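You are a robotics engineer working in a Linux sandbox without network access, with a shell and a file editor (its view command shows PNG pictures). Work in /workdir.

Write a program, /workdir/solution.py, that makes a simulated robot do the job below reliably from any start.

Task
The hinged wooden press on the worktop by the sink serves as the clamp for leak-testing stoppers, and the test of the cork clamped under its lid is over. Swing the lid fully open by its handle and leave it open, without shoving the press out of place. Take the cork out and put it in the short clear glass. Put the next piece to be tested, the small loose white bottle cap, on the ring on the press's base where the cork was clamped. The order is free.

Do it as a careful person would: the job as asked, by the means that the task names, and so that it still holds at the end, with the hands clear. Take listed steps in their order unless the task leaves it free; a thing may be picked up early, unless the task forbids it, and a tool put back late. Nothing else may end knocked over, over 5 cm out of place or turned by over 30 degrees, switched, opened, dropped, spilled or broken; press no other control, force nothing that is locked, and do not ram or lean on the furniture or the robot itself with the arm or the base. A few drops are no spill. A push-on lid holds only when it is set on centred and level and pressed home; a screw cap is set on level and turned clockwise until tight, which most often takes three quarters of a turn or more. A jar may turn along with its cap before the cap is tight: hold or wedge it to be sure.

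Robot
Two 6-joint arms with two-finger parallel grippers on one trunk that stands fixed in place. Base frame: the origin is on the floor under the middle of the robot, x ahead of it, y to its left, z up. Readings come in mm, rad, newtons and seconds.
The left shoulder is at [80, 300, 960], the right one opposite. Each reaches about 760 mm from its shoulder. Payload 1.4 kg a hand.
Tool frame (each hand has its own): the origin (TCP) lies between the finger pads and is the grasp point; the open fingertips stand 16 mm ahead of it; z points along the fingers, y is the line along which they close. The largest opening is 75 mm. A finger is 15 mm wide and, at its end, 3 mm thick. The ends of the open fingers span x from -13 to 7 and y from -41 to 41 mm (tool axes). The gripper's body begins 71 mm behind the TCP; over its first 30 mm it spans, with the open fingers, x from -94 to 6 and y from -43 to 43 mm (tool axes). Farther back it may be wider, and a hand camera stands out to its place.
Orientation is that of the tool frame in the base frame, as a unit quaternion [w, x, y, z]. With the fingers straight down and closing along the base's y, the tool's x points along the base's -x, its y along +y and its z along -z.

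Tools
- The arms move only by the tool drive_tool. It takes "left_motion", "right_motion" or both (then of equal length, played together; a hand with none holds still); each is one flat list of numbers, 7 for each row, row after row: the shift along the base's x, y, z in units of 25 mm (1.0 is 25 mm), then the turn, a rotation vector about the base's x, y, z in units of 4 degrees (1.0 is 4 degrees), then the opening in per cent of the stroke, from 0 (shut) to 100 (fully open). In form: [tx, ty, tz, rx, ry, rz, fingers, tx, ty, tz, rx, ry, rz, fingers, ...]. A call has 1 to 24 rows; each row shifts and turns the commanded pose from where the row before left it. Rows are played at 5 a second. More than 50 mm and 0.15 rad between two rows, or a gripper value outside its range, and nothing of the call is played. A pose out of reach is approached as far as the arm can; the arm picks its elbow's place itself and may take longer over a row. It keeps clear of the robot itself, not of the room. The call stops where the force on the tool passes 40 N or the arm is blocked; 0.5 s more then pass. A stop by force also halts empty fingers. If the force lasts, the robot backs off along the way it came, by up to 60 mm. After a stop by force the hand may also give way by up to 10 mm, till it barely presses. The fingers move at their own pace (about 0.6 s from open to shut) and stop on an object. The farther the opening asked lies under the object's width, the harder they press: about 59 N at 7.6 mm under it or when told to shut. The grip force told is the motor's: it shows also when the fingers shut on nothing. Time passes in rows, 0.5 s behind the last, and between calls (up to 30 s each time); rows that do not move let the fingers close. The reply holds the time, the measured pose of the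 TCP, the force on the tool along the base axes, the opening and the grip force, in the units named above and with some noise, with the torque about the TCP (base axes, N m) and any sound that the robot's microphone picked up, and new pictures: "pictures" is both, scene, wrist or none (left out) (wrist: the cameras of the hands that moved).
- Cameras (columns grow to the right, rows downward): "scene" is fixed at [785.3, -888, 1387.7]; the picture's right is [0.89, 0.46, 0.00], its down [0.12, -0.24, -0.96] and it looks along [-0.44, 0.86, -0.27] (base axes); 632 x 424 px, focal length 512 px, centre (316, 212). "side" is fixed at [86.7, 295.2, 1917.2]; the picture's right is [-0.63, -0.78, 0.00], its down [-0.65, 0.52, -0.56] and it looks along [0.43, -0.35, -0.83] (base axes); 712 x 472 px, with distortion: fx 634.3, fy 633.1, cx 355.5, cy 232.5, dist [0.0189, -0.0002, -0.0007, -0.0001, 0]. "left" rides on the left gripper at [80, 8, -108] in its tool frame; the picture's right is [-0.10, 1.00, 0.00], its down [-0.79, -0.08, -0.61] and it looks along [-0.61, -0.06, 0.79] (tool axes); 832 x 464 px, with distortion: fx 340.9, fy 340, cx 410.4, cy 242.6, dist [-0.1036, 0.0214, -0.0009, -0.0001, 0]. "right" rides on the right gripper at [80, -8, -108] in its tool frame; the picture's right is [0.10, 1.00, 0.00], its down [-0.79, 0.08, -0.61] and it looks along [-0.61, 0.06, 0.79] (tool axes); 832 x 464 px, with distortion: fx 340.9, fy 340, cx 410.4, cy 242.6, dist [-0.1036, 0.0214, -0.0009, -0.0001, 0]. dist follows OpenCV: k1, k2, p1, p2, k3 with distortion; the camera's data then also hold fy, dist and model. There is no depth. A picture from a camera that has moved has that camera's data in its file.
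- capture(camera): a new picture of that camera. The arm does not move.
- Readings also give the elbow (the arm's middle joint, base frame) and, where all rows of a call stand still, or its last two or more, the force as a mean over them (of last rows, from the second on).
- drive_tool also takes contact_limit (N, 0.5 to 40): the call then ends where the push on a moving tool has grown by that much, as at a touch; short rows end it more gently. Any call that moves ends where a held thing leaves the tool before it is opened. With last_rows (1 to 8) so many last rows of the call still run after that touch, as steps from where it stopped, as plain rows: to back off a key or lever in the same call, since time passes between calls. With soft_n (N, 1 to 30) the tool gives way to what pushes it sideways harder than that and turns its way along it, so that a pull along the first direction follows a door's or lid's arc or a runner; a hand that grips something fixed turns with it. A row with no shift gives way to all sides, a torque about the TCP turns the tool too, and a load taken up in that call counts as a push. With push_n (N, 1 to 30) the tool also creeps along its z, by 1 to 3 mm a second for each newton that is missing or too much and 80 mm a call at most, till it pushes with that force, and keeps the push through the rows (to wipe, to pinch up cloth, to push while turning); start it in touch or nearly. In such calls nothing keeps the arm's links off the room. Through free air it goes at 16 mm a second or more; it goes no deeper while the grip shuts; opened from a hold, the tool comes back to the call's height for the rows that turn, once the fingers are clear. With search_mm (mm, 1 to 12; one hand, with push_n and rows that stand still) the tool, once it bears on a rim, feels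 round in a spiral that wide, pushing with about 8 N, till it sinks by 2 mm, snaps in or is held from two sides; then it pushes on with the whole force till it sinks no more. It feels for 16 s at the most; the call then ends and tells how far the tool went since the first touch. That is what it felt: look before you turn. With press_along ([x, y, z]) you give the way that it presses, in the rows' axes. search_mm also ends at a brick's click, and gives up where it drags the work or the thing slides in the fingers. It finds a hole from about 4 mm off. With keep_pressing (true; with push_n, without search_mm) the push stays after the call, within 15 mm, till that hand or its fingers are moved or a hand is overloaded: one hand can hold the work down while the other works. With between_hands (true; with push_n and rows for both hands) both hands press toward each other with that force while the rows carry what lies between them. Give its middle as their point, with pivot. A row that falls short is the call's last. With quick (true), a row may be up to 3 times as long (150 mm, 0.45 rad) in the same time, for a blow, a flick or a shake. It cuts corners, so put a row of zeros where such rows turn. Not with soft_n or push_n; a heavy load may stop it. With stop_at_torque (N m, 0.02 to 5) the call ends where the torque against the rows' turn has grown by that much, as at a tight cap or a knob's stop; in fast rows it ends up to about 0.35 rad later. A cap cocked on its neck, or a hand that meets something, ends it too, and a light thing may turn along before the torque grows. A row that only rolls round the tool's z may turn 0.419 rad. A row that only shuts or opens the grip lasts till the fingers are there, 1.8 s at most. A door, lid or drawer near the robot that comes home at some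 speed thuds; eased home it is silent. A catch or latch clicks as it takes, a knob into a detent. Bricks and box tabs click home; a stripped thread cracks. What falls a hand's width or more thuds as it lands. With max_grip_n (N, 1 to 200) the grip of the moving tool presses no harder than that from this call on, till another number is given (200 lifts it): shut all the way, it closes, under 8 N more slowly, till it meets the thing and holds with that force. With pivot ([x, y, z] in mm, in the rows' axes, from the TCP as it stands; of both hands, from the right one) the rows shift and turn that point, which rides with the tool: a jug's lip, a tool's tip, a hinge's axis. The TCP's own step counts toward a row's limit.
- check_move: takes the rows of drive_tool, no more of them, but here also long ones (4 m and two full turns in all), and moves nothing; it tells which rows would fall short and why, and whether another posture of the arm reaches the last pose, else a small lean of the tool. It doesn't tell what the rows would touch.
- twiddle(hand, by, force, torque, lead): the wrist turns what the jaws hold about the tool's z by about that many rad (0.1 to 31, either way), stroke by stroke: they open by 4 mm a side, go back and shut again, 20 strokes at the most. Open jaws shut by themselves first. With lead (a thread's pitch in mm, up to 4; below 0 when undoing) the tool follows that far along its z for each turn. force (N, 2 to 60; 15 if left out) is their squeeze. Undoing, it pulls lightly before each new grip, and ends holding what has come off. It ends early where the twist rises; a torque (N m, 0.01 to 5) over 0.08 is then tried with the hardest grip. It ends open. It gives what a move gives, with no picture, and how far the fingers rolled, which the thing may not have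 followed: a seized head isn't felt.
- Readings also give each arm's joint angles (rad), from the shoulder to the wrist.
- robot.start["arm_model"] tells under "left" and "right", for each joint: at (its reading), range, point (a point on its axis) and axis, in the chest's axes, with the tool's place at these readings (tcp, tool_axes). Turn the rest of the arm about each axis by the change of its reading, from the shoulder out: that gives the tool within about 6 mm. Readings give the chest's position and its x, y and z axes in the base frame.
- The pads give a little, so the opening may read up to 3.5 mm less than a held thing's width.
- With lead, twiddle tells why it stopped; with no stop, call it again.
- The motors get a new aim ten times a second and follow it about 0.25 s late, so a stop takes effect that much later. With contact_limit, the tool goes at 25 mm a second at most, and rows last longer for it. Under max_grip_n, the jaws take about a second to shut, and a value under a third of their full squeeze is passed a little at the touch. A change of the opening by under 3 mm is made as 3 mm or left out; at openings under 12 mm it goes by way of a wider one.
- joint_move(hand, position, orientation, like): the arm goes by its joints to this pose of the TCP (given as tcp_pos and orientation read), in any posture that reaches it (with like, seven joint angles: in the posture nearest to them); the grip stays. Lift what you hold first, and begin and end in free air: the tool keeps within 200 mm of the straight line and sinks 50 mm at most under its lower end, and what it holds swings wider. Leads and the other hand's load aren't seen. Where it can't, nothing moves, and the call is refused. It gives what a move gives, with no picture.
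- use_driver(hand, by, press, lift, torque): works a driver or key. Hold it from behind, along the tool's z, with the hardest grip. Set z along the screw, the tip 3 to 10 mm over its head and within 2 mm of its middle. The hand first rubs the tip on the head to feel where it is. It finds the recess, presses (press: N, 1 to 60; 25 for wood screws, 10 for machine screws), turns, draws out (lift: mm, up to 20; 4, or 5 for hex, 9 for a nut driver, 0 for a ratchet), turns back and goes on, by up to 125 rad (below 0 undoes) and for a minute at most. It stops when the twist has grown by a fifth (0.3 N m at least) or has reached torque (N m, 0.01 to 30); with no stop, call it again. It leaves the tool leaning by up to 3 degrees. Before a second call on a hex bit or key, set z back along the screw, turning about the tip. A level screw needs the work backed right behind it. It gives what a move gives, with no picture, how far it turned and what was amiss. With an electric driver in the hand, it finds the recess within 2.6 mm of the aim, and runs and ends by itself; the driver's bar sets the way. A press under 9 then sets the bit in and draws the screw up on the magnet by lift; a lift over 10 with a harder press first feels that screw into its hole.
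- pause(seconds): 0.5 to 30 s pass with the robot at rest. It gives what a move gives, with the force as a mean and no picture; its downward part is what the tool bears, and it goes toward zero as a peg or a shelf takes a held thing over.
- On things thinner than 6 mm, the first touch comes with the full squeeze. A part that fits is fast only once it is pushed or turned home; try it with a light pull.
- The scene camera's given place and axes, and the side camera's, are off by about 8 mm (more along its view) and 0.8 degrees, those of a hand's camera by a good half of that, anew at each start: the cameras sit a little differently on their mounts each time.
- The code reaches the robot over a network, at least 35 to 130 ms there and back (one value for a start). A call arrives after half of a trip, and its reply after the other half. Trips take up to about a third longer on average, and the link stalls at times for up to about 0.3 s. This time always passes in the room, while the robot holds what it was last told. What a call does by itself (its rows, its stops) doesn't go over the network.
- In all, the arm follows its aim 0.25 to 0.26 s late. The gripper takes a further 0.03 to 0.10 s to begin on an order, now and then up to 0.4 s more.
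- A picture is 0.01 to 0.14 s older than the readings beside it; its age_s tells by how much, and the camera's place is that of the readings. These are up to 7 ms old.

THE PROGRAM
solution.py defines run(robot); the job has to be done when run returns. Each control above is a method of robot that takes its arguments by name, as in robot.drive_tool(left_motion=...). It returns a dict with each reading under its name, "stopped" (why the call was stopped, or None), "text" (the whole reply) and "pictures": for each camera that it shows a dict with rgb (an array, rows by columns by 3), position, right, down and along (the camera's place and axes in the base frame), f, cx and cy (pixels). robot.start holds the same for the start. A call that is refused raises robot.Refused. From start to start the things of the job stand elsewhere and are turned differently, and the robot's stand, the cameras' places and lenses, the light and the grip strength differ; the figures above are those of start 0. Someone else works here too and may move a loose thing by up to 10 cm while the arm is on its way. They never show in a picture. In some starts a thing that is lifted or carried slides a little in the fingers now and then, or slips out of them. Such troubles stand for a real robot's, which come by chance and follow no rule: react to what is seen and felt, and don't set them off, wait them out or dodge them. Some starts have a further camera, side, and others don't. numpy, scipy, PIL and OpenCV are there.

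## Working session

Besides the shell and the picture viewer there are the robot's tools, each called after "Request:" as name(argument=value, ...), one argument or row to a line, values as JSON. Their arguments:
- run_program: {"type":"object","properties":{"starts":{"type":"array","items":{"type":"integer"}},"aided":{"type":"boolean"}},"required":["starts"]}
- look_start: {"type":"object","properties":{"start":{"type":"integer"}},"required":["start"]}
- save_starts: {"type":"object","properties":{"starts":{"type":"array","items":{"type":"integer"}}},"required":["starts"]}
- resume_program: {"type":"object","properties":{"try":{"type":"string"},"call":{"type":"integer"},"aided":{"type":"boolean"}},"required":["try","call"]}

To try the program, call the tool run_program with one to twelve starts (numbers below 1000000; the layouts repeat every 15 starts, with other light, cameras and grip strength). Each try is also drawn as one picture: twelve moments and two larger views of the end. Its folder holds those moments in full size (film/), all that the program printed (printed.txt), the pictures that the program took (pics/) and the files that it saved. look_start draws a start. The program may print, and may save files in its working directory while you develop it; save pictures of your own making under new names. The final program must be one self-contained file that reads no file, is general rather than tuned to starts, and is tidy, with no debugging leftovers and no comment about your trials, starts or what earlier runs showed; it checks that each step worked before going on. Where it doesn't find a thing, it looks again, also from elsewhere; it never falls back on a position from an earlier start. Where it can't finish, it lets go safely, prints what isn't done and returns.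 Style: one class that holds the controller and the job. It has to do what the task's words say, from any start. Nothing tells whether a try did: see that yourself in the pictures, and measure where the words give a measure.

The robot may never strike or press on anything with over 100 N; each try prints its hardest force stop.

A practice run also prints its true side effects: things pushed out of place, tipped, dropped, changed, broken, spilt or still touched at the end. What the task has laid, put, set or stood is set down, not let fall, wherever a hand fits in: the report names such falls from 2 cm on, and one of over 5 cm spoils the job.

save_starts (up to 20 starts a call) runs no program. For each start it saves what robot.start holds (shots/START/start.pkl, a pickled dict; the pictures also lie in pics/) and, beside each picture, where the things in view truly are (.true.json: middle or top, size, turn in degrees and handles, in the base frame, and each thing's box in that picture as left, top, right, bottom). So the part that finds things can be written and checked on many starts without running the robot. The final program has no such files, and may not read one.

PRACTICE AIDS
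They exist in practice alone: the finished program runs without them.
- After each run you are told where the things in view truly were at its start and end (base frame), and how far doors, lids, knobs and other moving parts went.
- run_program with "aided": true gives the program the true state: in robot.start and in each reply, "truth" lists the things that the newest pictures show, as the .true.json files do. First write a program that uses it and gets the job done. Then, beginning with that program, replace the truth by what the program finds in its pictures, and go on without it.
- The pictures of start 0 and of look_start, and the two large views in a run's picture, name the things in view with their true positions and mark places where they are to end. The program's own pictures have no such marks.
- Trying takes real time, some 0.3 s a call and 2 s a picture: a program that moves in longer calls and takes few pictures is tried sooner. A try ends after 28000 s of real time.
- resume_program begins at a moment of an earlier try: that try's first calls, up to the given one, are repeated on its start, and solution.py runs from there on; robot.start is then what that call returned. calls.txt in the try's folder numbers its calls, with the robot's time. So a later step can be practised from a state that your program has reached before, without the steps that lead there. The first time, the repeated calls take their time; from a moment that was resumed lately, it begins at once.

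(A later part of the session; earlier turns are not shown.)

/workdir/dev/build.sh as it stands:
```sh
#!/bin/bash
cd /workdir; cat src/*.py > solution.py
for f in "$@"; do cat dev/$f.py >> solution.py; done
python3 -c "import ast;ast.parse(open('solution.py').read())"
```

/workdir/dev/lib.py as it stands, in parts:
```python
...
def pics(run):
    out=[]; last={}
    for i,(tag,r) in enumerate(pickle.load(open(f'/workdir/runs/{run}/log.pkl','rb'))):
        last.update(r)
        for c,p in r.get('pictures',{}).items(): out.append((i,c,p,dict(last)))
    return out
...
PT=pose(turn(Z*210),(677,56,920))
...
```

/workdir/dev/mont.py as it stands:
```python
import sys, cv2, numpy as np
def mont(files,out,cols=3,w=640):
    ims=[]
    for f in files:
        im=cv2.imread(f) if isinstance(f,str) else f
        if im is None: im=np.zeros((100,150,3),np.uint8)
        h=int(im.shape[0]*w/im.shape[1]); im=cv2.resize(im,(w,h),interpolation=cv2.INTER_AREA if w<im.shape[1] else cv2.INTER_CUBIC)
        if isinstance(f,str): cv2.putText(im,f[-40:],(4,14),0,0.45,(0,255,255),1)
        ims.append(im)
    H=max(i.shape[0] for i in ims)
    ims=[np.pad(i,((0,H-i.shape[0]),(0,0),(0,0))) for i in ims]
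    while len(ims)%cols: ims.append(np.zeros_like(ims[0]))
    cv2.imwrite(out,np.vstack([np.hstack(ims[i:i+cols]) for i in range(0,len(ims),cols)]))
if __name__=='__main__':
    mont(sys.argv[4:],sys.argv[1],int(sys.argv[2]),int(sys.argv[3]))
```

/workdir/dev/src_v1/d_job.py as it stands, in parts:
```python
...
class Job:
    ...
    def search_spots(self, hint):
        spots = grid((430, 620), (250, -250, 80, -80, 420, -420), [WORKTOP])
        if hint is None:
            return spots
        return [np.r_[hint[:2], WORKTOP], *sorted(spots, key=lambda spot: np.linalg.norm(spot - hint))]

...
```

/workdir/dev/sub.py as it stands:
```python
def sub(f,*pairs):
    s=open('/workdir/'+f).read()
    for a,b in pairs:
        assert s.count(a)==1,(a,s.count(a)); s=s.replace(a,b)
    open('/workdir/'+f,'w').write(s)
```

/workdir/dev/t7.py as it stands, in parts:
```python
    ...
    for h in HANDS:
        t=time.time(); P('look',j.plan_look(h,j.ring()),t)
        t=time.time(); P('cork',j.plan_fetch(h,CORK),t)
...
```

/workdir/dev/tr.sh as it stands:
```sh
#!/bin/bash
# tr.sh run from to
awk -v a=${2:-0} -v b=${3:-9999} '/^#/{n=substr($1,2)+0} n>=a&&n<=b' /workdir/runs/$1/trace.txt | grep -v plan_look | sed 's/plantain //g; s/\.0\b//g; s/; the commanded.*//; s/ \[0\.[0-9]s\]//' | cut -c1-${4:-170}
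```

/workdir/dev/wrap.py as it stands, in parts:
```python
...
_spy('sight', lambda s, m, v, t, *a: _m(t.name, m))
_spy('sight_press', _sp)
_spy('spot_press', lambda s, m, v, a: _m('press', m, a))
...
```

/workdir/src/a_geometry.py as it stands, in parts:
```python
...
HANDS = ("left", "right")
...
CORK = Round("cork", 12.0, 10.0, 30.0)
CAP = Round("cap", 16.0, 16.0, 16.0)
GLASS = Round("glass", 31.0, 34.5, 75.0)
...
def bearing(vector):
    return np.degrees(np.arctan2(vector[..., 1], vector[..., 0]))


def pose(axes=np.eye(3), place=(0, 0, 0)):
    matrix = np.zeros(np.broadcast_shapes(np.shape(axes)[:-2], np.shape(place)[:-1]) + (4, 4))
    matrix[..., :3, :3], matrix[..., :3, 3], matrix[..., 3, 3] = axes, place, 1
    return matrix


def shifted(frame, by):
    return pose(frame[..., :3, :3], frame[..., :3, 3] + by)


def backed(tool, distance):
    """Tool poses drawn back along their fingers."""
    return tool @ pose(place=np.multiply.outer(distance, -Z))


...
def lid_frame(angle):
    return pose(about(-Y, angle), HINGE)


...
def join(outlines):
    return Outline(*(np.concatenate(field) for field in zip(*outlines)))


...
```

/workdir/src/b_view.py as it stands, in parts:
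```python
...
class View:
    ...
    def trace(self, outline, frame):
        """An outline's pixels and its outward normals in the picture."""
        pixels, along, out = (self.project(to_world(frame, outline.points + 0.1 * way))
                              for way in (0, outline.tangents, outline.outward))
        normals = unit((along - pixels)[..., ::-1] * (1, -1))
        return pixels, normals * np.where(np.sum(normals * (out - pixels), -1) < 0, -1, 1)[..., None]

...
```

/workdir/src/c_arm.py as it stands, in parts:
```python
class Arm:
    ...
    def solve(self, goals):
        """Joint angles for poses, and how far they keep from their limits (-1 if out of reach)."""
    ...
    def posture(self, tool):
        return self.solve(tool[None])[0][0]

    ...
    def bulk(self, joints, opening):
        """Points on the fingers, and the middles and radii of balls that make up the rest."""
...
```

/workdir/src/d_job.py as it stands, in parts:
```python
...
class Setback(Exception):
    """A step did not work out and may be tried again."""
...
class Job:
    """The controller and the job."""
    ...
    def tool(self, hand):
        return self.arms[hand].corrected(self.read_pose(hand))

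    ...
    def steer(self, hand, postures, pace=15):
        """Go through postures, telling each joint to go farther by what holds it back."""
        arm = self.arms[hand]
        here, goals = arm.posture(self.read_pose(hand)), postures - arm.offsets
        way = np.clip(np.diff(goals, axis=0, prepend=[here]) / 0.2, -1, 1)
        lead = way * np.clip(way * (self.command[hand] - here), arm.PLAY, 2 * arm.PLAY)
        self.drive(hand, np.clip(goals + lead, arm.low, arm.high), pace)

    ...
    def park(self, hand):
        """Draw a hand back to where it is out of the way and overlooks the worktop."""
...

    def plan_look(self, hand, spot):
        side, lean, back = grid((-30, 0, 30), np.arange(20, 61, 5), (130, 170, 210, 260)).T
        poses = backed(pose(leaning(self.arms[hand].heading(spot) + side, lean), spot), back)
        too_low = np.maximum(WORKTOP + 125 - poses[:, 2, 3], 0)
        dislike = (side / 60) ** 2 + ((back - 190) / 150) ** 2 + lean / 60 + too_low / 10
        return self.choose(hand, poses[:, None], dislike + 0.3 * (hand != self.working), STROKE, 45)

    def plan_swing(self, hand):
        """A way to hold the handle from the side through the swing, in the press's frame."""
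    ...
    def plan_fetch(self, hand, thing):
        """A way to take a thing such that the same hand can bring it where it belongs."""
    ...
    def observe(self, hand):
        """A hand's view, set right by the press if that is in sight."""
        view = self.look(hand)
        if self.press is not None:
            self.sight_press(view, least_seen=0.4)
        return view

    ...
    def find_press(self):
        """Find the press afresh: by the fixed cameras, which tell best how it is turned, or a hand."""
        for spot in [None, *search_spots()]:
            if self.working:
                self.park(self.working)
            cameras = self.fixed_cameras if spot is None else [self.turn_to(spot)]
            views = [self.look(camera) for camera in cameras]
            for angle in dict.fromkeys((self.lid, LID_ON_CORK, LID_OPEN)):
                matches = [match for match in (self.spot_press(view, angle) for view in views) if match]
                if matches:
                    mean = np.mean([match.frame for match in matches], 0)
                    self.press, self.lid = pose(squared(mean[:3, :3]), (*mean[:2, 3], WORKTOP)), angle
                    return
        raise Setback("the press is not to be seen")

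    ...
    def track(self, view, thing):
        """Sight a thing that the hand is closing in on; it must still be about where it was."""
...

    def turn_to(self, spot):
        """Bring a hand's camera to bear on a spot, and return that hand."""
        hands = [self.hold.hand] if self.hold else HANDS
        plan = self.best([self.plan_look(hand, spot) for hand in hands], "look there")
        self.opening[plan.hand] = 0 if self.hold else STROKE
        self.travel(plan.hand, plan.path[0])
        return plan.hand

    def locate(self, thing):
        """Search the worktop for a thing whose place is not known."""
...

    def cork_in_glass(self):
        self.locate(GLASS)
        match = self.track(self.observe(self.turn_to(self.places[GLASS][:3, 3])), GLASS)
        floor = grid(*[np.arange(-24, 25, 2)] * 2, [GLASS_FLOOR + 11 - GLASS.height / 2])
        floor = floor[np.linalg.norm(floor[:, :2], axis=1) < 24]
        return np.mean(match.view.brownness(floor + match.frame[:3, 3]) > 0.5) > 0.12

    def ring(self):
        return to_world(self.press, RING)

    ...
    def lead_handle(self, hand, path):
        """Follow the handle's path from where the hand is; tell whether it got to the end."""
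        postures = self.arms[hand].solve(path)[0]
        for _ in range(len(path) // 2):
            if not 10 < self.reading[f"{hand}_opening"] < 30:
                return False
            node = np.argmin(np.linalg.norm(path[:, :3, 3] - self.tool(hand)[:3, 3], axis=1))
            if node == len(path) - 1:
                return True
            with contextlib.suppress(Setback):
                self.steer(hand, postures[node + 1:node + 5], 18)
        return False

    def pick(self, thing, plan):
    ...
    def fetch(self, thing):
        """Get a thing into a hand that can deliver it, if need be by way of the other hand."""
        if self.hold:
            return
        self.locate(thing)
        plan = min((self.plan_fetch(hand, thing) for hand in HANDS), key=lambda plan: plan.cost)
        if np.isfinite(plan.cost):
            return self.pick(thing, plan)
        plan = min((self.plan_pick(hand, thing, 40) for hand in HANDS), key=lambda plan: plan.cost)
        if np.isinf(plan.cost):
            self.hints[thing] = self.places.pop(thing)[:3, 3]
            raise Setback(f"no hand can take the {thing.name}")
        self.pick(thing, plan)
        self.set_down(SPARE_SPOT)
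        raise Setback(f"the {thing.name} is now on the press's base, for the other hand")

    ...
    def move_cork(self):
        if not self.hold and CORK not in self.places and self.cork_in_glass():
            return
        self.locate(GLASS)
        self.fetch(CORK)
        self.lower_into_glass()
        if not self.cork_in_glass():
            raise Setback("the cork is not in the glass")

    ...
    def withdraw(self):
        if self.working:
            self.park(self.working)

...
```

```bash
cd /workdir; dev/tr.sh 011_start7 0 99 150 | sed 's/  */ /g; s/ up 1 / /; s/sight_press //; s/ F \[[^]]*\]//' | grep -v '^#[0-9]* capture [a-z]* *$'
```

```text
#1 t2.5 left rows 7 pos [305.1, 257.1, 1106.8] open 75 0 
#2 t4.5 right rows 7 pos [306, -254.8, 1104.9] open 75 0 
#3 capture scene {'press lid': ([591, 6, 994], 14.5), 'bottle cork': ([597, 10, 963], 0), 'rum glass': ([492, 214, 958], 0), 'lid': ([520, -250, 928],
 spot_press press #3 score 0.82 seen 1.00 at [661.3 74.7 922.9] yaw -149.6 [1.5s]
 spot_press press none [1.5s]
 press #5 score 0.69 seen 0.73 at [676.7 60.2 920.2] yaw -149.5 lid 14.5 offs [ 0.8 0.8 -1.2 3.3 1.6 -2.1]
 sight glass #5 score 0.66 seen 1.00 at [490.3 218.3 958.3] yaw 167.1
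 sight cap none
 press #6 score 0.68 seen 0.55 at [677.1 67.1 910. ] yaw -149.5 lid 14.5 offs [ 0.3 -0.2 -1.8 1.8 1.4 -1.4]
 sight cap #6 score 0.81 seen 1.00 at [ 521.2 -249.8 928. ] yaw -173.3
 plan_swing left cost 0.81 goal [-87.3 2.4 245.1] lean 101 head 127
 plan_swing right cost inf goal [-80.6 -3. 230.1] lean 85 head -88
#7 t15 left rows 19 pos [434.7, 9.9, 1031.1] open 46.1 0 
#8 capture left {'rum glass': ([526, 307, 958], 0)}
 press #8 score 0.71 seen 0.35 at [671.3 52.1 925.1] yaw -149.4 lid 14.5 offs [-0.1 2.1 -1.6 2.5 1.1 -3. ]
#9 t16.6 left rows 3 pos [447.8, -17.1, 1041.6] open 46.1 0 err [-0.3 0.2 -2.2]
 press #10 score 0.75 seen 0.40 at [674.9 55.3 921.3] yaw -149.3 lid 14.5 offs [ 0.1 2.3 -1.7 2.4 1. -3. ]
#11 t18 left rows 2 pos [468.1, -37.9, 1040.7] open 46.1 0 err [ 0.7 0.2 -1.7]
 press #12 score 0.70 seen 0.40 at [672.9 53.7 919.8] yaw -149.2 lid 14.5 offs [ 0.2 2.2 -1.7 2.5 1. -3. ]
#13 t19.4 left rows 2 pos [484.7, -56.7, 1039.8] open 46.1 0.1 err [ 0.3 -1.3 -1. ] err [ 0.3 -1.3 -1. ]
#14 t22.7 left rows 1 pos [485.7, -57.2, 1039.4] open 18.1 6.6 
#15 t23.5 left rows 1 pos [485.7, -57.2, 1039.4] open 18.1 6.3 
#16 t24.9 left rows 4 pos [505.1, -44.6, 1085.2] open 18.9 8.1 
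#17 t26.6 left rows 3 pos [527.8, -30.6, 1121.9] open 20.2 7.2 
#18 t28.1 left rows 4 pos [559.3, -11.6, 1156.1] open 21.8 7.7 
#19 t29.6 left rows 4 pos [606.1, 17, 1186] open 24.9 5.2 
#20 t31 left rows 4 pos [656.6, 47.5, 1200.5] open 27.9 6.2 
#21 t32.4 left rows 4 pos [710.6, 80.2, 1197.3] open 31.5 7.5 
#22 t33.4 left rows 1 pos [712.5, 85.3, 1199.7] open 60.5 0.1 
#23 t35 left rows 5 pos [660.8, 112, 1180] open 60.3 0.1 err [ 1.3 0.5 -3.4]
#24 t38.6 left rows 14 pos [306.6, 253.1, 1110.2] open 75 0.1 
#25 capture scene {'press lid': ([720, 81, 1050], 112), 'bottle cork': ([596, 10, 963], 0), 'press': ([562, -10, 948], 0)}
 spot_press press none [1.4s]
 spot_press press none [1.5s]
 spot_press press none [1.4s]
 spot_press press #26 score 0.87 seen 1.00 at [681.8 60.6 923. ] yaw -149.5 [1.5s]
#27 t47 left rows 9 pos [503.6, 60.1, 1093] open 75 0.2 
 press #28 score 0.74 seen 0.67 at [677.1 55. 914.9] yaw -149.5 lid 112 offs [-0.1 1.6 -1.3 2.7 0.7 -3. ] [1.5s]
 plan_into_glass left cost 4.00 goal [493.3 217.7 978.8] lean 25 head -11
 plan_pick left cost 0.20 goal [587.2 15.8 977.1] lean 46 head -28
 plan_into_glass right cost inf goal [482.6 213.8 990.8] lean 17 head 30 [1.3s]
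 plan_pick right cost 0.32 goal [587.4 6. 977.1] lean 46 head 30
#29 t52.1 left rows 3 pos [544.7, 35.2, 1043] open 60.1 0.1 
 press #30 score 0.74 seen 0.60 at [674.4 56.7 917.7] yaw -149.4 lid 112 offs [-0.2 1.4 -1.2 2.8 0.5 -2.9]
 sight cork #30 score 0.92 seen 1.00 at [594.5 10.1 960.9] yaw -0.1
#31 t53.6 left rows 2 pos [560.4, 25, 1022.5] open 60.1 0 err [1.6 1.8 1.5]
 press #32 score 0.70 seen 0.60 at [673.7 57.2 918.7] yaw -149.4 lid 112 offs [-0.2 1.3 -1.2 2.9 0.4 -2.9]
 sight cork #32 score 0.95 seen 1.00 at [594.6 9.6 961.4] yaw -0.2
#33 t55 left rows 2 pos [579, 13.6, 1006.3] open 60.1 0 err [2.5 0.5 3.5]
 sight cork #34 score 0.93 seen 1.00 at [593.7 10. 961.4] yaw -0.2
#35 t56.2 left rows 2 pos [588.4, 8.6, 991.5] open 60.1 0 err [1.1 1.5 1. ]
 sight cork #36 score 0.88 seen 1.00 at [593. 10.2 961.9] yaw 0 err [1.9 1.2 0.5]
#37 t60 left rows 1 pos [590, 8.1, 993.1] open 20.9 15.6 
#38 t60.9 left rows 1 pos [589.9, 7.7, 993] open 20.9 16.2 
#39 t63.2 left rows 6 pos [545.8, 33.1, 1036.3] open 20.9 15.9 err [ 1.3 0.9 -3.7]
 plan_into_glass left cost 3.72 goal [493.3 217.7 976.8] lean 25 head -11
#40 t66.4 left rows 9 pos [497.6, 210.7, 1058.4] open 20.9 15.9 
#41 capture left {'bottle cork': ([495, 212, 1033], 21)}
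 sight_hold cork #41 score 0.79 seen 0.70 at [ 491.7 217. 1031.7] up 0.9 yaw 18.8 in tool [ 8.2 -0.1 17.7] axis [-7.3 -0. -6.9]
 sight glass #41 score 0.90 seen 1.00 at [521. 312.2 956.8] yaw -152.3
#42 t67.8 left rows 1 pos [497.8, 208.7, 1054.3] open 20.9 15.8 err [ 0.2 -2. -3.4]
 plan_into_glass left cost 3.82 goal [524. 312.3 977.3] lean 29 head 2
#43 t70.2 left rows 5 pos [532.2, 307.4, 1059.8] open 20.9 16 
#44 capture left {'bottle cork': ([531, 307, 1035], 17)}
 sight_hold cork #44 score 0.88 seen 0.70 at [ 526.8 312.8 1032.2] yaw 30.7 in tool [ 8.3 -0. 17.7] axis [-7.3 -0. -6.8]
 sight glass #44 score 0.71 seen 1.00 at [520.8 313.4 954.6] yaw -152.3
#45 t71.3 left rows 1 pos [531.4, 308, 1035.9] open 20.9 15.8 err [ 0.9 -0.5 -3.9]
#46 capture left {'bottle cork': ([530, 307, 1010], 18)}
 sight_hold cork #46 score 0.88 seen 0.70 at [ 525.9 313.2 1008.2] up 0.9 yaw 30.9 in tool [ 8.4 -0. 17.6] axis [-7.3 -0. -6.8]
 sight glass #46 score 0.70 seen 0.96 at [521.4 313.6 955.6] yaw -152.3
#47 t72.5 left rows 2 pos [531.1, 308.2, 1011.8] open 20.9 15.5 err [ 0.2 -0.6 3. ]
#48 capture left {'bottle cork': ([530, 307, 986], 17)}
 sight_hold cork #48 score 0.88 seen 0.68 at [526.6 313.2 986.3] yaw 30.8 in tool [ 8.8 0.1 15.5] axis [-8.2 -0.1 -5.7]
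 sight glass #48 score 0.79 seen 0.81 at [522.1 313.6 955.9] yaw -152.3
#49 t73.8 left rows 2 pos [532.5, 307.6, 993.2] open 20.9 15.7 err [ 0.7 -1.1 -0.8]
#50 t74.7 left rows 1 pos [530, 308.3, 978.9] open 20.9 15.9 
#51 t75.7 left rows 1 pos [531.9, 308.5, 986.2] open 20.9 15.9 err [ 0.1 -0.2 2.2]
#52 t77 left rows 1 pos [533.4, 309.5, 989.1] open 23.9 0.1 
#53 t78.4 left rows 1 pos [533.7, 309.5, 989.6] open 20.9 0 
#54 t80 left rows 5 pos [532.8, 308, 1058.4] open 20.9 0 err [-0.9 -1.5 1.1]
#55 t81.5 left rows 4 pos [440, 307.9, 1109.1] open 74.8 0 
#56 capture left {'bottle cork': ([527, 309, 944], 0)}
 press #56 score 0.83 seen 0.58 at [675. 61.7 920. ] yaw -149.4 lid 112 offs [-0.4 1.3 -1.2 2.8 0.1 -3. ]
 sight glass #56 score 0.87 seen 1.00 at [523.1 314.7 955.5] yaw -152.3
 cork_in_glass True
 plan_set_down left cost 0.21 goal [587.6 20.1 967.8] lean 43 head -28
 plan_pick left cost inf goal [ 522.8 -245.3 940.4] lean 14 head -110
 plan_set_down right cost 0.45 goal [587.5 10.3 968. ] lean 45 head 30
 plan_pick right cost 0.00 goal [ 511.5 -250.9 938.9] lean 44 head 6
#57 t84.1 left rows 5 pos [308.3, 253.5, 1109.2] open 74.8 0 
#58 t86.2 right rows 7 pos [462.3, -254.1, 978.3] open 60.1 0.2 
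 press #59 score 0.69 seen 0.69 at [679.2 55.3 927.6] yaw -149.3 lid 112 offs [ 0.3 1.3 -2.1 0.3 1.4 -1.2]
 sight cap #59 score 0.80 seen 1.00 at [ 532.4 -252.2 928.7] yaw -173.3
#60 t87.7 right rows 2 pos [483.1, -255, 966.9] open 60.1 0.2 err [ 0.2 0.2 -1.2]
 press #61 score 0.69 seen 0.67 at [685.3 55.7 922.6] yaw -149.3 lid 112 offs [ 0.4 1.7 -2.2 -0.1 1.4 -1.1]
 sight cap #61 score 0.79 seen 1.00 at [ 535.3 -251.7 927.3] yaw -173.3
#62 t89.2 right rows 2 pos [503.7, -252.9, 948.3] open 60.1 0 err [ 1.1 0.7 -1. ]
 sight cap #63 score 0.80 seen 1.00 at [ 535. -251.7 926.3] yaw -173.3
#64 t90.4 right rows 2 pos [514.3, -251, 935.5] open 60.1 0 err [-0.4 1.3 -0.3]
 sight cap #65 score 0.81 seen 1.00 at [ 534.5 -250.5 926.3] yaw -173.3 err [ 0.1 0.2 -0.4]
#66 t93.4 right rows 1 pos [516.2, -250.9, 936.9] open 30.9 15.4 
#67 t94.2 right rows 1 pos [516.2, -250.4, 936.9] open 30.9 15.8 
#68 t96 right rows 5 pos [466.6, -255.5, 984.6] open 30.7 16.3 err [-1.1 -0.1 -0.6]
 plan_set_down right cost 0.31 goal [600.8 5.4 969.5] lean 47 head 29
#69 t99.7 right rows 12 pos [552.8, -18.2, 1010.9] open 30.7 16 
#70 capture right {'lid': ([556, -13, 1001], 2)}
 press #70 score 0.72 seen 0.57 at [685.4 59.1 917.5] yaw -149.3 lid 112 offs [ 0.4 1.3 -1.9 0. 1.3 -1.1]
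 sight_hold cap #70 score 0.90 seen 0.63 at [565.1 -13.2 999.7] yaw -150.2 in tool [ 3.3 0.1 13.3] axis [-7. -0.1 -7.1]
#71 t101.8 right rows 3 pos [573.8, -7.3, 994.8] open 30.7 16.3 err [3.3 0.2 3.6]
#72 capture right {'lid': ([576, -1, 984], 3)}
 press #72 score 0.72 seen 0.54 at [685.2 56.5 918.3] yaw -149.3 lid 112 offs [ 0.3 1.1 -1.8 0.1 1.3 -1.2]
 sight_hold cap #72 score 0.91 seen 0.63 at [585.4 -2.8 983.5] yaw -150.2 in tool [ 3.1 -0. 13.6] axis [-7. -0.1 -7.1]
#73 t103.6 right rows 2 pos [586.1, -1.2, 972] open 30.7 16.1 err [ 1.5 0.2 -4.4]
#74 capture right {'lid': ([588, 6, 961], 2)}
 press #74 score 0.77 seen 0.43 at [685.9 54.1 919. ] yaw -149.3 lid 112 offs [ 0.2 1.1 -1.8 0.1 1.3 -1.3]
 sight_hold cap #74 score 0.91 seen 0.63 at [597.1 2.5 960.7] yaw -150.3 in tool [ 3.3 0. 13. ] axis [-7. -0.1 -7.2]
#75 t104.9 right rows 1 pos [595, 4.3, 967] open 30.7 16.1 err [-1. 1.4 0.9] err [-1. 1.4 0.9]
#76 t106.5 right rows 1 pos [594.6, 4.7, 967.2] open 44.7 0.1 
#77 t108.1 right rows 5 pos [554.2, -18, 1004.3] open 44.7 0.1 err [-1.6 -0.7 -3.1]
#78 t109.5 right rows 3 pos [495.3, -53.8, 1061.3] open 74.8 0 
#79 capture right {'lid': ([596, 12, 956], 0)}
 press #79 score 0.78 seen 0.74 at [684.8 54.6 921.8] yaw -149.4 lid 112 offs [ 0.2 1.1 -1.7 0. 1.3 -1.3]
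 sight cap #79 score 0.92 seen 1.00 at [606.2 9.4 955.6] yaw -0
#80 t112.5 right rows 9 pos [298.1, -251.8, 1100.8] open 74.8 0.2 
```

```bash
cd /workdir/dev; cat > t13.py <<'EOF'
from lib import *
class R: start=pickle.load(open('../shots/0/start.pkl','rb'))
j=Job(R)
def low(n,h,poses,op):
    for g in poses:
        f,b,r=j.arms[h].bulk(j.arms[h].posture(g)[None],op); b=b[0]; z=b[:,2]-r
        print(n,'tcp',g[:3,3].round(),'lean %.0f head %.0f'%(np.degrees(np.arccos(-g[2,2])),bearing(g[:3,2])),' '.join(f'{k}:({b[k,0]:.0f},{b[k,1]:.0f}) {z[k]:.0f}' for k in np.argsort(z) if z[k]<1015))
for dy in (0,50):
    j.press=shifted(PT,Y*dy); j.lid=14.5; j.places={GLASS:pose(place=(450,230+dy,957.5)),CAP:pose(place=(520,-250+dy,928))}
    p=j.plan_swing('left'); P=j.press@p.path
    print(p.cost,[ (np.linalg.inv(lid_frame(a))@p.path[k])[:3].T.ravel().round(2).tolist()[6:] for k,a in((0,14.5),(-1,109))])
    low('swing','left',[backed(P[0],75),P[0],P[2]],46)
    j.lid=112; j.places[CORK]=pose(place=j.ring()+Z*15)
    p=j.plan_fetch('left',CORK); low('cork','left',p.path[[0,2]],60)
    p=j.plan_look('left',j.ring()); low('look','left',p.path,75)
EOF
python3 t13.py
```

```text
0.9808041866386172 [[-0.26, 0.97, 0.0, 224.22, 2.9, 13.0], [0.37, 0.78, 0.5, 226.1, 2.35, 14.5]]
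swing tcp [ 441.   -0. 1030.] lean 86 head -45 6:(375,51) 988 3:(347,22) 999 10:(420,132) 1000 0:(318,-7) 1009 13:(319,63) 1011 9:(393,111) 1012
swing tcp [ 493.  -53. 1025.] lean 86 head -45 6:(428,-3) 984 3:(399,-32) 994 10:(472,79) 995 0:(371,-61) 1004 13:(372,9) 1006 9:(445,57) 1007 11:(293,85) 1013
swing tcp [ 503.  -48. 1054.] lean 88 head -48 10:(486,83) 1011 6:(437,2) 1012
cork tcp [ 544.   39. 1028.] lean 46 head -28 
cork tcp [589.  15. 980.] lean 46 head -28 10:(471,78) 980 9:(490,68) 1011
look tcp [ 501.   62. 1078.] lean 40 head -28 
0.7976215871268095 [[-0.26, 0.97, 0.0, 224.22, 2.9, 13.0], [0.37, 0.78, 0.5, 226.1, 2.35, 14.5]]
swing tcp [ 441.   50. 1030.] lean 86 head -45 6:(375,101) 988 3:(347,72) 999 10:(420,182) 1000 0:(318,43) 1009 13:(319,113) 1011 9:(393,161) 1012
swing tcp [ 493.   -3. 1025.] lean 86 head -45 6:(428,47) 984 3:(399,18) 994 10:(472,129) 995 0:(371,-11) 1004 13:(372,59) 1006 9:(445,107) 1007 11:(288,129) 1013
swing tcp [ 503.    2. 1054.] lean 88 head -48 10:(486,133) 1011 6:(437,52) 1012
cork tcp [ 546.   83. 1032.] lean 42 head -24 
cork tcp [589.  64. 980.] lean 42 head -24 10:(468,118) 990
look tcp [ 498.  105. 1078.] lean 40 head -24 
```

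```bash
cd /workdir/dev; python3 - <<'EOF'
from sub import sub
sub('src/d_job.py',('''        postures = self.arms[hand].solve(path)[0]
        for _ in range(len(path) // 2):
            if not 10 < self.reading[f"{hand}_opening"] < 30:
                return False
            node = np.argmin(np.linalg.norm(path[:, :3, 3] - self.tool(hand)[:3, 3], axis=1))
            if node == len(path) - 1:
                return True
            with contextlib.suppress(Setback):
                self.steer(hand, postures[node + 1:node + 5], 18)
        return False
''','''        postures = self.arms[hand].solve(path)[0]
        for _ in range(3):
            here = np.argmin(np.linalg.norm(path[:, :3, 3] - self.tool(hand)[:3, 3], axis=1))
            with contextlib.suppress(Setback):
                for node in range(here + 1, len(path), 4):
                    if self.reading[f"{hand}_opening"] < 10:
                        return False
                    self.steer(hand, postures[node:node + 4], 18)
                return True
        return False
'''),('''        for spot in [None, *search_spots()]:
            if self.working:
                self.park(self.working)
            cameras = self.fixed_cameras if spot is None else [self.turn_to(spot)]
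            views''','''        self.withdraw()
        elsewhere = ([self.turn_to(spot, 190)] for spot in search_spots())
        for cameras in itertools.chain([self.fixed_cameras, HANDS[:1], HANDS[1:]], elsewhere):
            views'''),
("    def turn_to(self, spot):","    def turn_to(self, spot, height=125):"),("[self.plan_look(hand, spot) for","[self.plan_look(hand, spot, height) for"),
("def plan_look(self, hand, spot):","def plan_look(self, hand, spot, height):"),("WORKTOP + 125 - poses","WORKTOP + height - poses"),
('''        self.locate(GLASS)
        match = self.track(self.observe(self.turn_to(self.places[GLASS][:3, 3])), GLASS)
        floor =''','''        match = self.view_glass()
        floor ='''),
('''    def cork_in_glass(self):
''','''    def view_glass(self):
        """Look at the glass from close by, and search for it if it is no longer there."""
        for _ in range(3):
            self.locate(GLASS)
            with contextlib.suppress(Setback):
                return self.track(self.observe(self.turn_to(self.places[GLASS][:3, 3])), GLASS)
        raise Setback("the glass is not to be seen from close by")

    def cork_in_glass(self):
'''),
('''        if not self.hold and CORK not in self.places and self.cork_in_glass():
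            return
        self.locate(GLASS)
        self.fetch(CORK)
''','''        if self.hold:
            self.locate(GLASS)
        elif CORK in self.places:
            self.view_glass()
        elif self.cork_in_glass():
            return
        self.fetch(CORK)
'''))
sub('dev/t7.py',("j.plan_look(h,j.ring())","j.plan_look(h,j.ring(),125)"))
EOF
cd ..; dev/build.sh wrap
```

```text
(no output)
```

Request:
run_program(
  starts=[16,17,18,20,21,23],
  aided=true,
)

```text
start 16: the program ran to its end; ended at 95 s after 75 calls; force stops 0; side effects: none; picture: runs/012_start16/film.png
truly, at the start (base frame, mm): plantain press lid middle [591.0, 6.0, 994.0], turned to 14.5 degrees (shut 0.0, open 112.0); bottle cork middle [597.0, 10.0, 963.0], turned -90.0 degrees; rum glass middle [495.0, 265.0, 958.0], turned -39.0 degrees; lid middle [520.0, -250.0, 928.0], turned -90.0 degrees; ring on the plantain press top [597.0, 10.0, 948.0], turned 120.0 degrees; cutlery cupboard left drawer middle [519.0, 230.0, 765.0], slid to 0.0 (shut 0.0, open 420.0); plantain press middle [562.0, -11.0, 948.0], turned -60.0 degrees
truly, at the end (base frame, mm): plantain press lid middle [720.0, 81.0, 1050.0], turned to 112.0 degrees (shut 0.0, open 112.0); rum glass middle [495.0, 265.0, 958.0], turned -40.0 degrees; lid middle [597.0, 9.0, 956.0], turned -66.0 degrees; ring on the plantain press top [597.0, 10.0, 948.0], turned 120.0 degrees; cutlery cupboard left drawer middle [519.0, 230.0, 765.0], slid to 0.0 (shut 0.0, open 420.0); plantain press middle [562.0, -10.0, 948.0], turned -60.0 degrees
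truly, parts that move: plantain press lid turns from 0 (shut) to 112 (open) degrees: 14.5 at the start, 14.4 to 112 on the way, 112 at the end; cutlery cupboard left drawer slides from 0 (shut) to 420 (open) mm: 0 at the start, 0 to 0 on the way, 0 at the end; cutlery cupboard right drawer slides from 0 (shut) to 420 (open) mm: 0 at the start, 0 to 0 on the way, 0 at the end; spray bottle trigger turns from 0 (shut) to 20 (open) degrees: -0 at the start, -0 to -0 on the way, -0 at the end
Done.
mount [83. 92.] time 95.2 calls 76

start 17: the program ran to its end; ended at 102 s after 81 calls; force stops 0; side effects: none; picture: runs/012_start17/film.png
truly, at the start (base frame, mm): plantain press lid middle [591.0, 6.0, 994.0], turned to 14.5 degrees (shut 0.0, open 112.0); bottle cork middle [597.0, 10.0, 963.0], turned -90.0 degrees; rum glass middle [531.0, 257.0, 958.0], turned -16.0 degrees; lid middle [520.0, -250.0, 928.0], turned -90.0 degrees; ring on the plantain press top [597.0, 10.0, 948.0], turned 120.0 degrees; cutlery cupboard left drawer middle [519.0, 230.0, 765.0], slid to 0.0 (shut 0.0, open 420.0); plantain press middle [562.0, -11.0, 948.0], turned -60.0 degrees
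truly, at the end (base frame, mm): plantain press lid middle [720.0, 81.0, 1050.0], turned to 112.0 degrees (shut 0.0, open 112.0); bottle cork middle [536.0, 256.0, 944.0], turned -69.0 degrees; rum glass middle [531.0, 257.0, 958.0], turned -17.0 degrees; lid middle [597.0, 10.0, 956.0], turned -66.0 degrees; ring on the plantain press top [597.0, 10.0, 948.0], turned 120.0 degrees; cutlery cupboard left drawer middle [519.0, 230.0, 765.0], slid to 0.0 (shut 0.0, open 420.0); plantain press middle [562.0, -11.0, 948.0], turned -60.0 degrees; cutlery cupboard right drawer middle [519.0, -214.0, 765.0], slid to 0.0 (shut 0.0, open 420.0)
truly, parts that move: plantain press lid turns from 0 (shut) to 112 (open) degrees: 14.5 at the start, 14.4 to 112 on the way, 112 at the end; cutlery cupboard left drawer slides from 0 (shut) to 420 (open) mm: 0 at the start, 0 to 0 on the way, 0 at the end; cutlery cupboard right drawer slides from 0 (shut) to 420 (open) mm: 0 at the start, 0 to 0 on the way, 0 at the end; spray bottle trigger turns from 0 (shut) to 20 (open) degrees: -0 at the start, -0 to -0 on the way, -0 at the end
Done.
mount [91. 93.] time 101.7 calls 82

start 18: the program ran to its end; ended at 141 s after 103 calls; force stops 0; side effects: none; picture: runs/012_start18/film.png
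truly, at the start (base frame, mm): plantain press lid middle [591.0, 6.0, 994.0], turned to 14.5 degrees (shut 0.0, open 112.0); bottle cork middle [597.0, 10.0, 963.0], turned -90.0 degrees; rum glass middle [379.0, 270.0, 958.0], turned -54.0 degrees; lid middle [520.0, -250.0, 928.0], turned -90.0 degrees; ring on the plantain press top [597.0, 10.0, 948.0], turned 120.0 degrees; cutlery cupboard left drawer middle [519.0, 230.0, 765.0], slid to 0.0 (shut 0.0, open 420.0); plantain press middle [562.0, -11.0, 948.0], turned -60.0 degrees
truly, at the end (base frame, mm): plantain press lid middle [721.0, 81.0, 1050.0], turned to 112.0 degrees (shut 0.0, open 112.0); rum glass middle [380.0, 270.0, 958.0], turned -54.0 degrees; lid middle [597.0, 11.0, 956.0], turned -66.0 degrees; ring on the plantain press top [598.0, 10.0, 948.0], turned 120.0 degrees; plantain press middle [562.0, -11.0, 948.0], turned -60.0 degrees; cutlery cupboard left drawer middle [519.0, 230.0, 765.0], slid to 0.0 (shut 0.0, open 420.0); cutlery cupboard right drawer middle [519.0, -214.0, 765.0], slid to 0.0 (shut 0.0, open 420.0)
truly, parts that move: plantain press lid turns from 0 (shut) to 112 (open) degrees: 14.5 at the start, 14.3 to 112 on the way, 112 at the end; cutlery cupboard left drawer slides from 0 (shut) to 420 (open) mm: 0 at the start, 0 to 0 on the way, 0 at the end; cutlery cupboard right drawer slides from 0 (shut) to 420 (open) mm: 0 at the start, 0 to 0 on the way, 0 at the end; spray bottle trigger turns from 0 (shut) to 20 (open) degrees: -0 at the start, -0 to -0 on the way, -0 at the end
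Setback: the lid is not fully open
Done.
mount [92. 94.] time 140.8 calls 104

start 20: the program ran to its end; ended at 101 s after 78 calls; force stops 0; side effects: none; picture: runs/012_start20/film.png
truly, at the start (base frame, mm): plantain press lid middle [591.0, 6.0, 994.0], turned to 14.5 degrees (shut 0.0, open 112.0); bottle cork middle [597.0, 10.0, 963.0], turned -90.0 degrees; rum glass middle [491.0, 206.0, 958.0], turned -81.0 degrees; lid middle [520.0, -250.0, 928.0], turned -90.0 degrees; ring on the plantain press top [597.0, 10.0, 948.0], turned 120.0 degrees; cutlery cupboard left drawer middle [519.0, 230.0, 765.0], slid to 0.0 (shut 0.0, open 420.0); plantain press middle [562.0, -11.0, 948.0], turned -60.0 degrees
truly, at the end (base frame, mm): plantain press lid middle [720.0, 82.0, 1050.0], turned to 112.0 degrees (shut 0.0, open 112.0); bottle cork middle [490.0, 206.0, 944.0], turned -69.0 degrees; rum glass middle [491.0, 206.0, 958.0], turned -81.0 degrees; lid middle [598.0, 11.0, 956.0], turned -65.0 degrees; ring on the plantain press top [597.0, 10.0, 948.0], turned 120.0 degrees; plantain press middle [562.0, -10.0, 948.0], turned -60.0 degrees; cutlery cupboard right drawer middle [519.0, -214.0, 765.0], slid to 0.0 (shut 0.0, open 420.0); cutlery cupboard left drawer middle [519.0, 230.0, 765.0], slid to 0.0 (shut 0.0, open 420.0)
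truly, parts that move: plantain press lid turns from 0 (shut) to 112 (open) degrees: 14.5 at the start, 14.3 to 112 on the way, 112 at the end; cutlery cupboard left drawer slides from 0 (shut) to 420 (open) mm: 0 at the start, 0 to 0 on the way, 0 at the end; cutlery cupboard right drawer slides from 0 (shut) to 420 (open) mm: 0 at the start, 0 to 0 on the way, 0 at the end; spray bottle trigger turns from 0 (shut) to 20 (open) degrees: -0 at the start, -0 to -0 on the way, -0 at the end
Done.
mount [80. 93.] time 100.8 calls 79

start 21: the program ran to its end; ended at 97 s after 75 calls; force stops 0; side effects: none; picture: runs/012_start21/film.png
truly, at the start (base frame, mm): plantain press lid middle [591.0, 6.0, 994.0], turned to 14.5 degrees (shut 0.0, open 112.0); bottle cork middle [597.0, 10.0, 963.0], turned -90.0 degrees; rum glass middle [423.0, 195.0, 958.0], turned 72.0 degrees; lid middle [520.0, -250.0, 928.0], turned -90.0 degrees; ring on the plantain press top [597.0, 10.0, 948.0], turned 120.0 degrees; cutlery cupboard left drawer middle [519.0, 230.0, 765.0], slid to 0.0 (shut 0.0, open 420.0); plantain press middle [562.0, -11.0, 948.0], turned -60.0 degrees
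truly, at the end (base frame, mm): plantain press lid middle [720.0, 81.0, 1050.0], turned to 112.0 degrees (shut 0.0, open 112.0); rum glass middle [423.0, 195.0, 958.0], turned 71.0 degrees; lid middle [597.0, 11.0, 956.0], turned -66.0 degrees; ring on the plantain press top [597.0, 10.0, 948.0], turned 120.0 degrees; plantain press middle [562.0, -11.0, 948.0], turned -60.0 degrees; cutlery cupboard left drawer middle [519.0, 230.0, 765.0], slid to 0.0 (shut 0.0, open 420.0); cutlery cupboard right drawer middle [519.0, -214.0, 765.0], slid to 0.0 (shut 0.0, open 420.0)
truly, parts that move: plantain press lid turns from 0 (shut) to 112 (open) degrees: 14.5 at the start, 14.4 to 112 on the way, 112 at the end; cutlery cupboard left drawer slides from 0 (shut) to 420 (open) mm: 0 at the start, 0 to 0 on the way, 0 at the end; cutlery cupboard right drawer slides from 0 (shut) to 420 (open) mm: 0 at the start, 0 to 0 on the way, 0 at the end; spray bottle trigger turns from 0 (shut) to 20 (open) degrees: -0 at the start, -0 to -0 on the way, -0 at the end
Done.
mount [90. 94.] time 96.6 calls 76

start 23: the program ran to its end; ended at 104 s after 76 calls; force stops 0; side effects: none; picture: runs/012_start23/film.png
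truly, at the start (base frame, mm): plantain press lid middle [591.0, 6.0, 994.0], turned to 14.5 degrees (shut 0.0, open 112.0); bottle cork middle [597.0, 10.0, 963.0], turned -90.0 degrees; rum glass middle [441.0, 268.0, 958.0], turned -97.0 degrees; lid middle [520.0, -250.0, 928.0], turned -90.0 degrees; ring on the plantain press top [597.0, 10.0, 948.0], turned 120.0 degrees; cutlery cupboard left drawer middle [519.0, 230.0, 765.0], slid to 0.0 (shut 0.0, open 420.0); plantain press middle [562.0, -11.0, 948.0], turned -60.0 degrees
truly, at the end (base frame, mm): plantain press lid middle [720.0, 81.0, 1050.0], turned to 112.0 degrees (shut 0.0, open 112.0); rum glass middle [441.0, 268.0, 958.0], turned -97.0 degrees; lid middle [596.0, 10.0, 956.0], turned -67.0 degrees; ring on the plantain press top [597.0, 10.0, 948.0], turned 120.0 degrees; cutlery cupboard left drawer middle [519.0, 230.0, 765.0], slid to 0.0 (shut 0.0, open 420.0); plantain press middle [562.0, -10.0, 948.0], turned -60.0 degrees; cutlery cupboard right drawer middle [519.0, -214.0, 765.0], slid to 0.0 (shut 0.0, open 420.0)
truly, parts that move: plantain press lid turns from 0 (shut) to 112 (open) degrees: 14.5 at the start, 14.3 to 112 on the way, 112 at the end; cutlery cupboard left drawer slides from 0 (shut) to 420 (open) mm: 0 at the start, 0 to 0 on the way, 0 at the end; cutlery cupboard right drawer slides from 0 (shut) to 420 (open) mm: 0 at the start, 0 to 0 on the way, 0 at the end; spray bottle trigger turns from 0 (shut) to 20 (open) degrees: -0 at the start, -0 to -0 on the way, -0 at the end
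Done.
mount [86. 93.] time 103.5 calls 77
```

```bash
cd /workdir/dev; cat > summ.py <<'EOF'
from lib import *
import re
for d in sorted(sum([glob.glob(f'/workdir/runs/{a}*') for a in sys.argv[1:]],[])):
    name=d.split('/')[-1]; L,E=pickle.load(open(d+'/log.pkl','rb')); T={}
    for n,k,r in L:
        for t in r.get('truth') or []:
            if t.get('centre',[999])[0]<820: T[t['name']]=t
    tr=open(d+'/trace.txt').read()
    def lo(p):
        v=[float(x) for x in re.findall(p+r' #\d+ score (\S+)',tr)]; return f'{min(v):.2f}/{np.median(v):.2f}' if v else '-'
    errs=np.array([[float(x) for x in m.split()] for m in re.findall(r'err \[([^\]]*)\]',tr)])
    s=f"{name} spot {lo('spot_press press')}({tr.count('spot_press press none')}) press {lo('sight_press press')}({tr.count('sight_press press none')}) glass {lo('sight glass')}({tr.count('glass none')}) cork {lo('sight cork')}({tr.count('cork none')}) cap {lo('sight cap')}({tr.count('cap none')}) hold {lo('sight_hold [a-z]*')} errz {errs[:,2].min()},{errs[:,2].max()}"
    if 'bottle cork' in T: s+=f" cork-glass {np.subtract(T['bottle cork']['centre'],T['rum glass']['centre'])}"
    print(s)
EOF
python3 summ.py 012; cd ..; dev/tr.sh 012_start18 12 52 150 | sed 's/  */ /g; s/ up 1 / /; s/sight_press //; s/ F \[[^]]*\]//' | grep -v '^#[0-9]* capture [a-z]* *$'
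```

```text
012_start16 spot 0.77/0.80(0) press 0.65/0.74(0) glass 0.61/0.77(0) cork 0.78/0.87(0) cap 0.75/0.77(1) hold 0.91/0.93 errz -4.1,2.0 cork-glass [ -5.   1. -14.]
012_start17 spot 0.74/0.74(1) press 0.64/0.71(0) glass 0.69/0.74(0) cork 0.86/0.91(0) cap 0.72/0.82(1) hold 0.87/0.94 errz -4.4,2.6 cork-glass [  5.  -1. -14.]
012_start18 spot 0.70/0.71(0) press 0.64/0.73(0) glass 0.71/0.79(0) cork 0.74/0.89(0) cap 0.75/0.81(1) hold 0.59/0.91 errz -9.2,55.6 cork-glass [-16.  -2. -14.]
012_start20 spot 0.73/0.77(0) press 0.68/0.73(0) glass 0.69/0.73(0) cork 0.82/0.91(0) cap 0.72/0.80(1) hold 0.81/0.86 errz -4.4,16.0 cork-glass [ -1.   0. -14.]
012_start21 spot 0.75/0.79(0) press 0.60/0.73(0) glass 0.70/0.77(0) cork 0.90/0.92(0) cap 0.77/0.86(1) hold 0.78/0.85 errz -6.9,1.6 cork-glass [-13.   5. -14.]
012_start23 spot 0.73/0.75(0) press 0.58/0.72(0) glass 0.77/0.81(0) cork 0.91/0.92(0) cap 0.67/0.72(1) hold 0.72/0.94 errz -6.0,1.9 cork-glass [ -5.   0. -14.]
 press #12 score 0.71 seen 0.38 at [694.2 53.8 920.2] yaw -150.4 lid 14.5 offs [-0.1 0.5 -0.6 -2.4 0.5 2.8]
#13 t19.1 left rows 2 pos [493.9, -59.3, 1021.2] open 46 0.2 err [0.1 1.3 0.1] err [0.1 1.3 0.1]
#14 t22.5 left rows 1 pos [494.4, -59.8, 1021.8] open 18 6.1 
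#15 t23.3 left rows 1 pos [494.4, -59.8, 1021.8] open 18 6.5 
#16 t24.9 left rows 5 pos [516.5, -46.9, 1074] open 18.5 8 
#17 t26.7 left rows 5 pos [554.8, -26, 1124.3] open 20.5 6.8 
#18 t28.3 left rows 4 pos [606.4, 3, 1164.4] open 23.1 8.5 
#19 t29.8 left rows 4 pos [660.8, 34.2, 1186.2] open 26.4 8.3 
#20 t31.3 left rows 4 pos [720.1, 67.6, 1189.1] open 29.9 5.6 
#21 t34 left rows 8 pos [782.2, 103.7, 1149.5] open 33.7 13.9 stopped in row 8 (left hand): the arm was blocked
#23 t36.6 left rows 1 pos [782.1, 104, 1146.9] open 60.5 0 
#24 t38.2 left rows 5 pos [714.6, 130.2, 1185] open 60.5 0.1 err [-13.3 7.2 55.6]
#25 t42 left rows 15 pos [496.9, 65.3, 1055.2] open 75 0.1 
#26 capture left {'press lid': ([591, 6, 993], 14.4)}
 press #26 score 0.73 seen 0.91 at [693.4 51.3 919.6] yaw -150.3 lid 14.5 offs [-0.1 0.4 -0.5 -2.4 0.5 2.8] [1.3s]
 plan_swing left cost 2.16 goal [-82.4 2.4 230.9] lean 101 head 127
 plan_swing right cost inf goal [-80.6 -3. 230.1] lean 85 head -88
#27 t48.6 left rows 18 pos [473.7, 10.9, 1005.5] open 46 0.1 
 press #28 score 0.74 seen 0.40 at [690.6 51.1 920.3] yaw -150.4 lid 14.5 offs [ 0. 0.4 -0.5 -2.2 0.6 2.9]
#29 t50 left rows 2 pos [482.5, -7.1, 1005.3] open 46 0 err [-1.2 -2.3 -9.1]
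 press #30 score 0.69 seen 0.36 at [689.6 50.7 920.1] yaw -150.3 lid 14.5 offs [ 0.1 0.4 -0.5 -2.2 0.7 3. ]
#31 t51.6 left rows 3 pos [498.4, -32.8, 1012.9] open 46 0 err [-2.1 -3.3 -1.1]
 press #32 score 0.64 seen 0.37 at [688.2 50.8 920.4] yaw -150.3 lid 14.5 offs [ 0.2 0.4 -0.5 -2.2 0.7 3.1]
#33 t53.1 left rows 2 pos [513.2, -52.7, 1013.4] open 46 0 err [-0.7 -3.2 -0.5]
#34 t53.9 left rows 1 pos [513.7, -50.6, 1011.7] open 46 0.1 err [-0.2 -1.1 -2.3]
#35 t57.3 left rows 1 pos [514.3, -50.2, 1014.6] open 18 6.7 
#36 t58.1 left rows 1 pos [514.3, -50.2, 1014.6] open 18 5.9 
#37 t60 left rows 4 pos [534.1, -39.1, 1059.1] open 19.6 6.7 
#38 t61.4 left rows 4 pos [569.6, -19.4, 1106.6] open 22 7 
#39 t62.8 left rows 4 pos [614.3, 6.1, 1141.2] open 24.4 6.2 
#40 t64.2 left rows 4 pos [662.3, 32.5, 1158.9] open 27.3 7.4 
#41 t65.6 left rows 4 pos [713, 63, 1159.7] open 30.6 6.7 
#42 t67 left rows 4 pos [766.8, 93.7, 1121.6] open 33.7 7.3 
#43 t68 left rows 1 pos [765.4, 94.4, 1140] open 59.4 0.1 
#44 t69.6 left rows 5 pos [708.6, 118.5, 1142.2] open 59.4 0.2 err [-1.8 1.2 13.1]
#45 t72.8 left rows 12 pos [495.4, 67.2, 1055] open 74.6 0.1 
#46 capture left {'press lid': ([721, 81, 1050], 112), 'bottle cork': ([597, 9, 963], 0)}
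 press #46 score 0.75 seen 0.75 at [691.1 50.6 918.8] yaw -150.3 lid 112 offs [ 0.2 0.3 -0.5 -2.1 0.7 3.1] [1.1s]
#47 t76.7 left rows 10 pos [291.2, 280.5, 1096] open 74.6 0.1 
 press #48 score 0.75 seen 0.50 at [693.5 50.5 917.7] yaw -150.3 lid 112 offs [ 0.3 0.5 -0.9 -2. 0.8 3.1]
 sight glass #48 score 0.84 seen 1.00 at [394.1 267.4 956.2] yaw 177.1
 plan_into_glass left cost 3.74 goal [394.1 267.4 976.7] lean 21 head -6
 plan_pick left cost 0.39 goal [601.7 9.6 978.5] lean 48 head -28
 plan_into_glass right cost inf goal [387.2 261.7 988.7] lean 17 head 40 [1.0s]
 plan_pick right cost 0.46 goal [601.8 -0.2 978.5] lean 48 head 29
#49 t82 left rows 12 pos [547, 37.9, 1015] open 59.4 0.1 
 press #50 score 0.71 seen 0.66 at [691.3 49.6 920. ] yaw -150.2 lid 112 offs [ 0.3 0.5 -0.9 -2. 0.8 3. ]
 sight cork #50 score 0.93 seen 1.00 at [611.4 2.6 962.1] yaw 0
#51 t83.3 left rows 2 pos [569.6, 28.3, 1004.1] open 59.4 0 err [ 3.5 -2.5 1.3]
 press #52 score 0.71 seen 0.63 at [692.6 52.1 919.4] yaw -150.2 lid 112 offs [ 0.4 0.5 -0.8 -1.9 0.8 3. ]
 sight cork #52 score 0.91 seen 1.00 at [611.6 5.4 962.2] yaw 0.4
```

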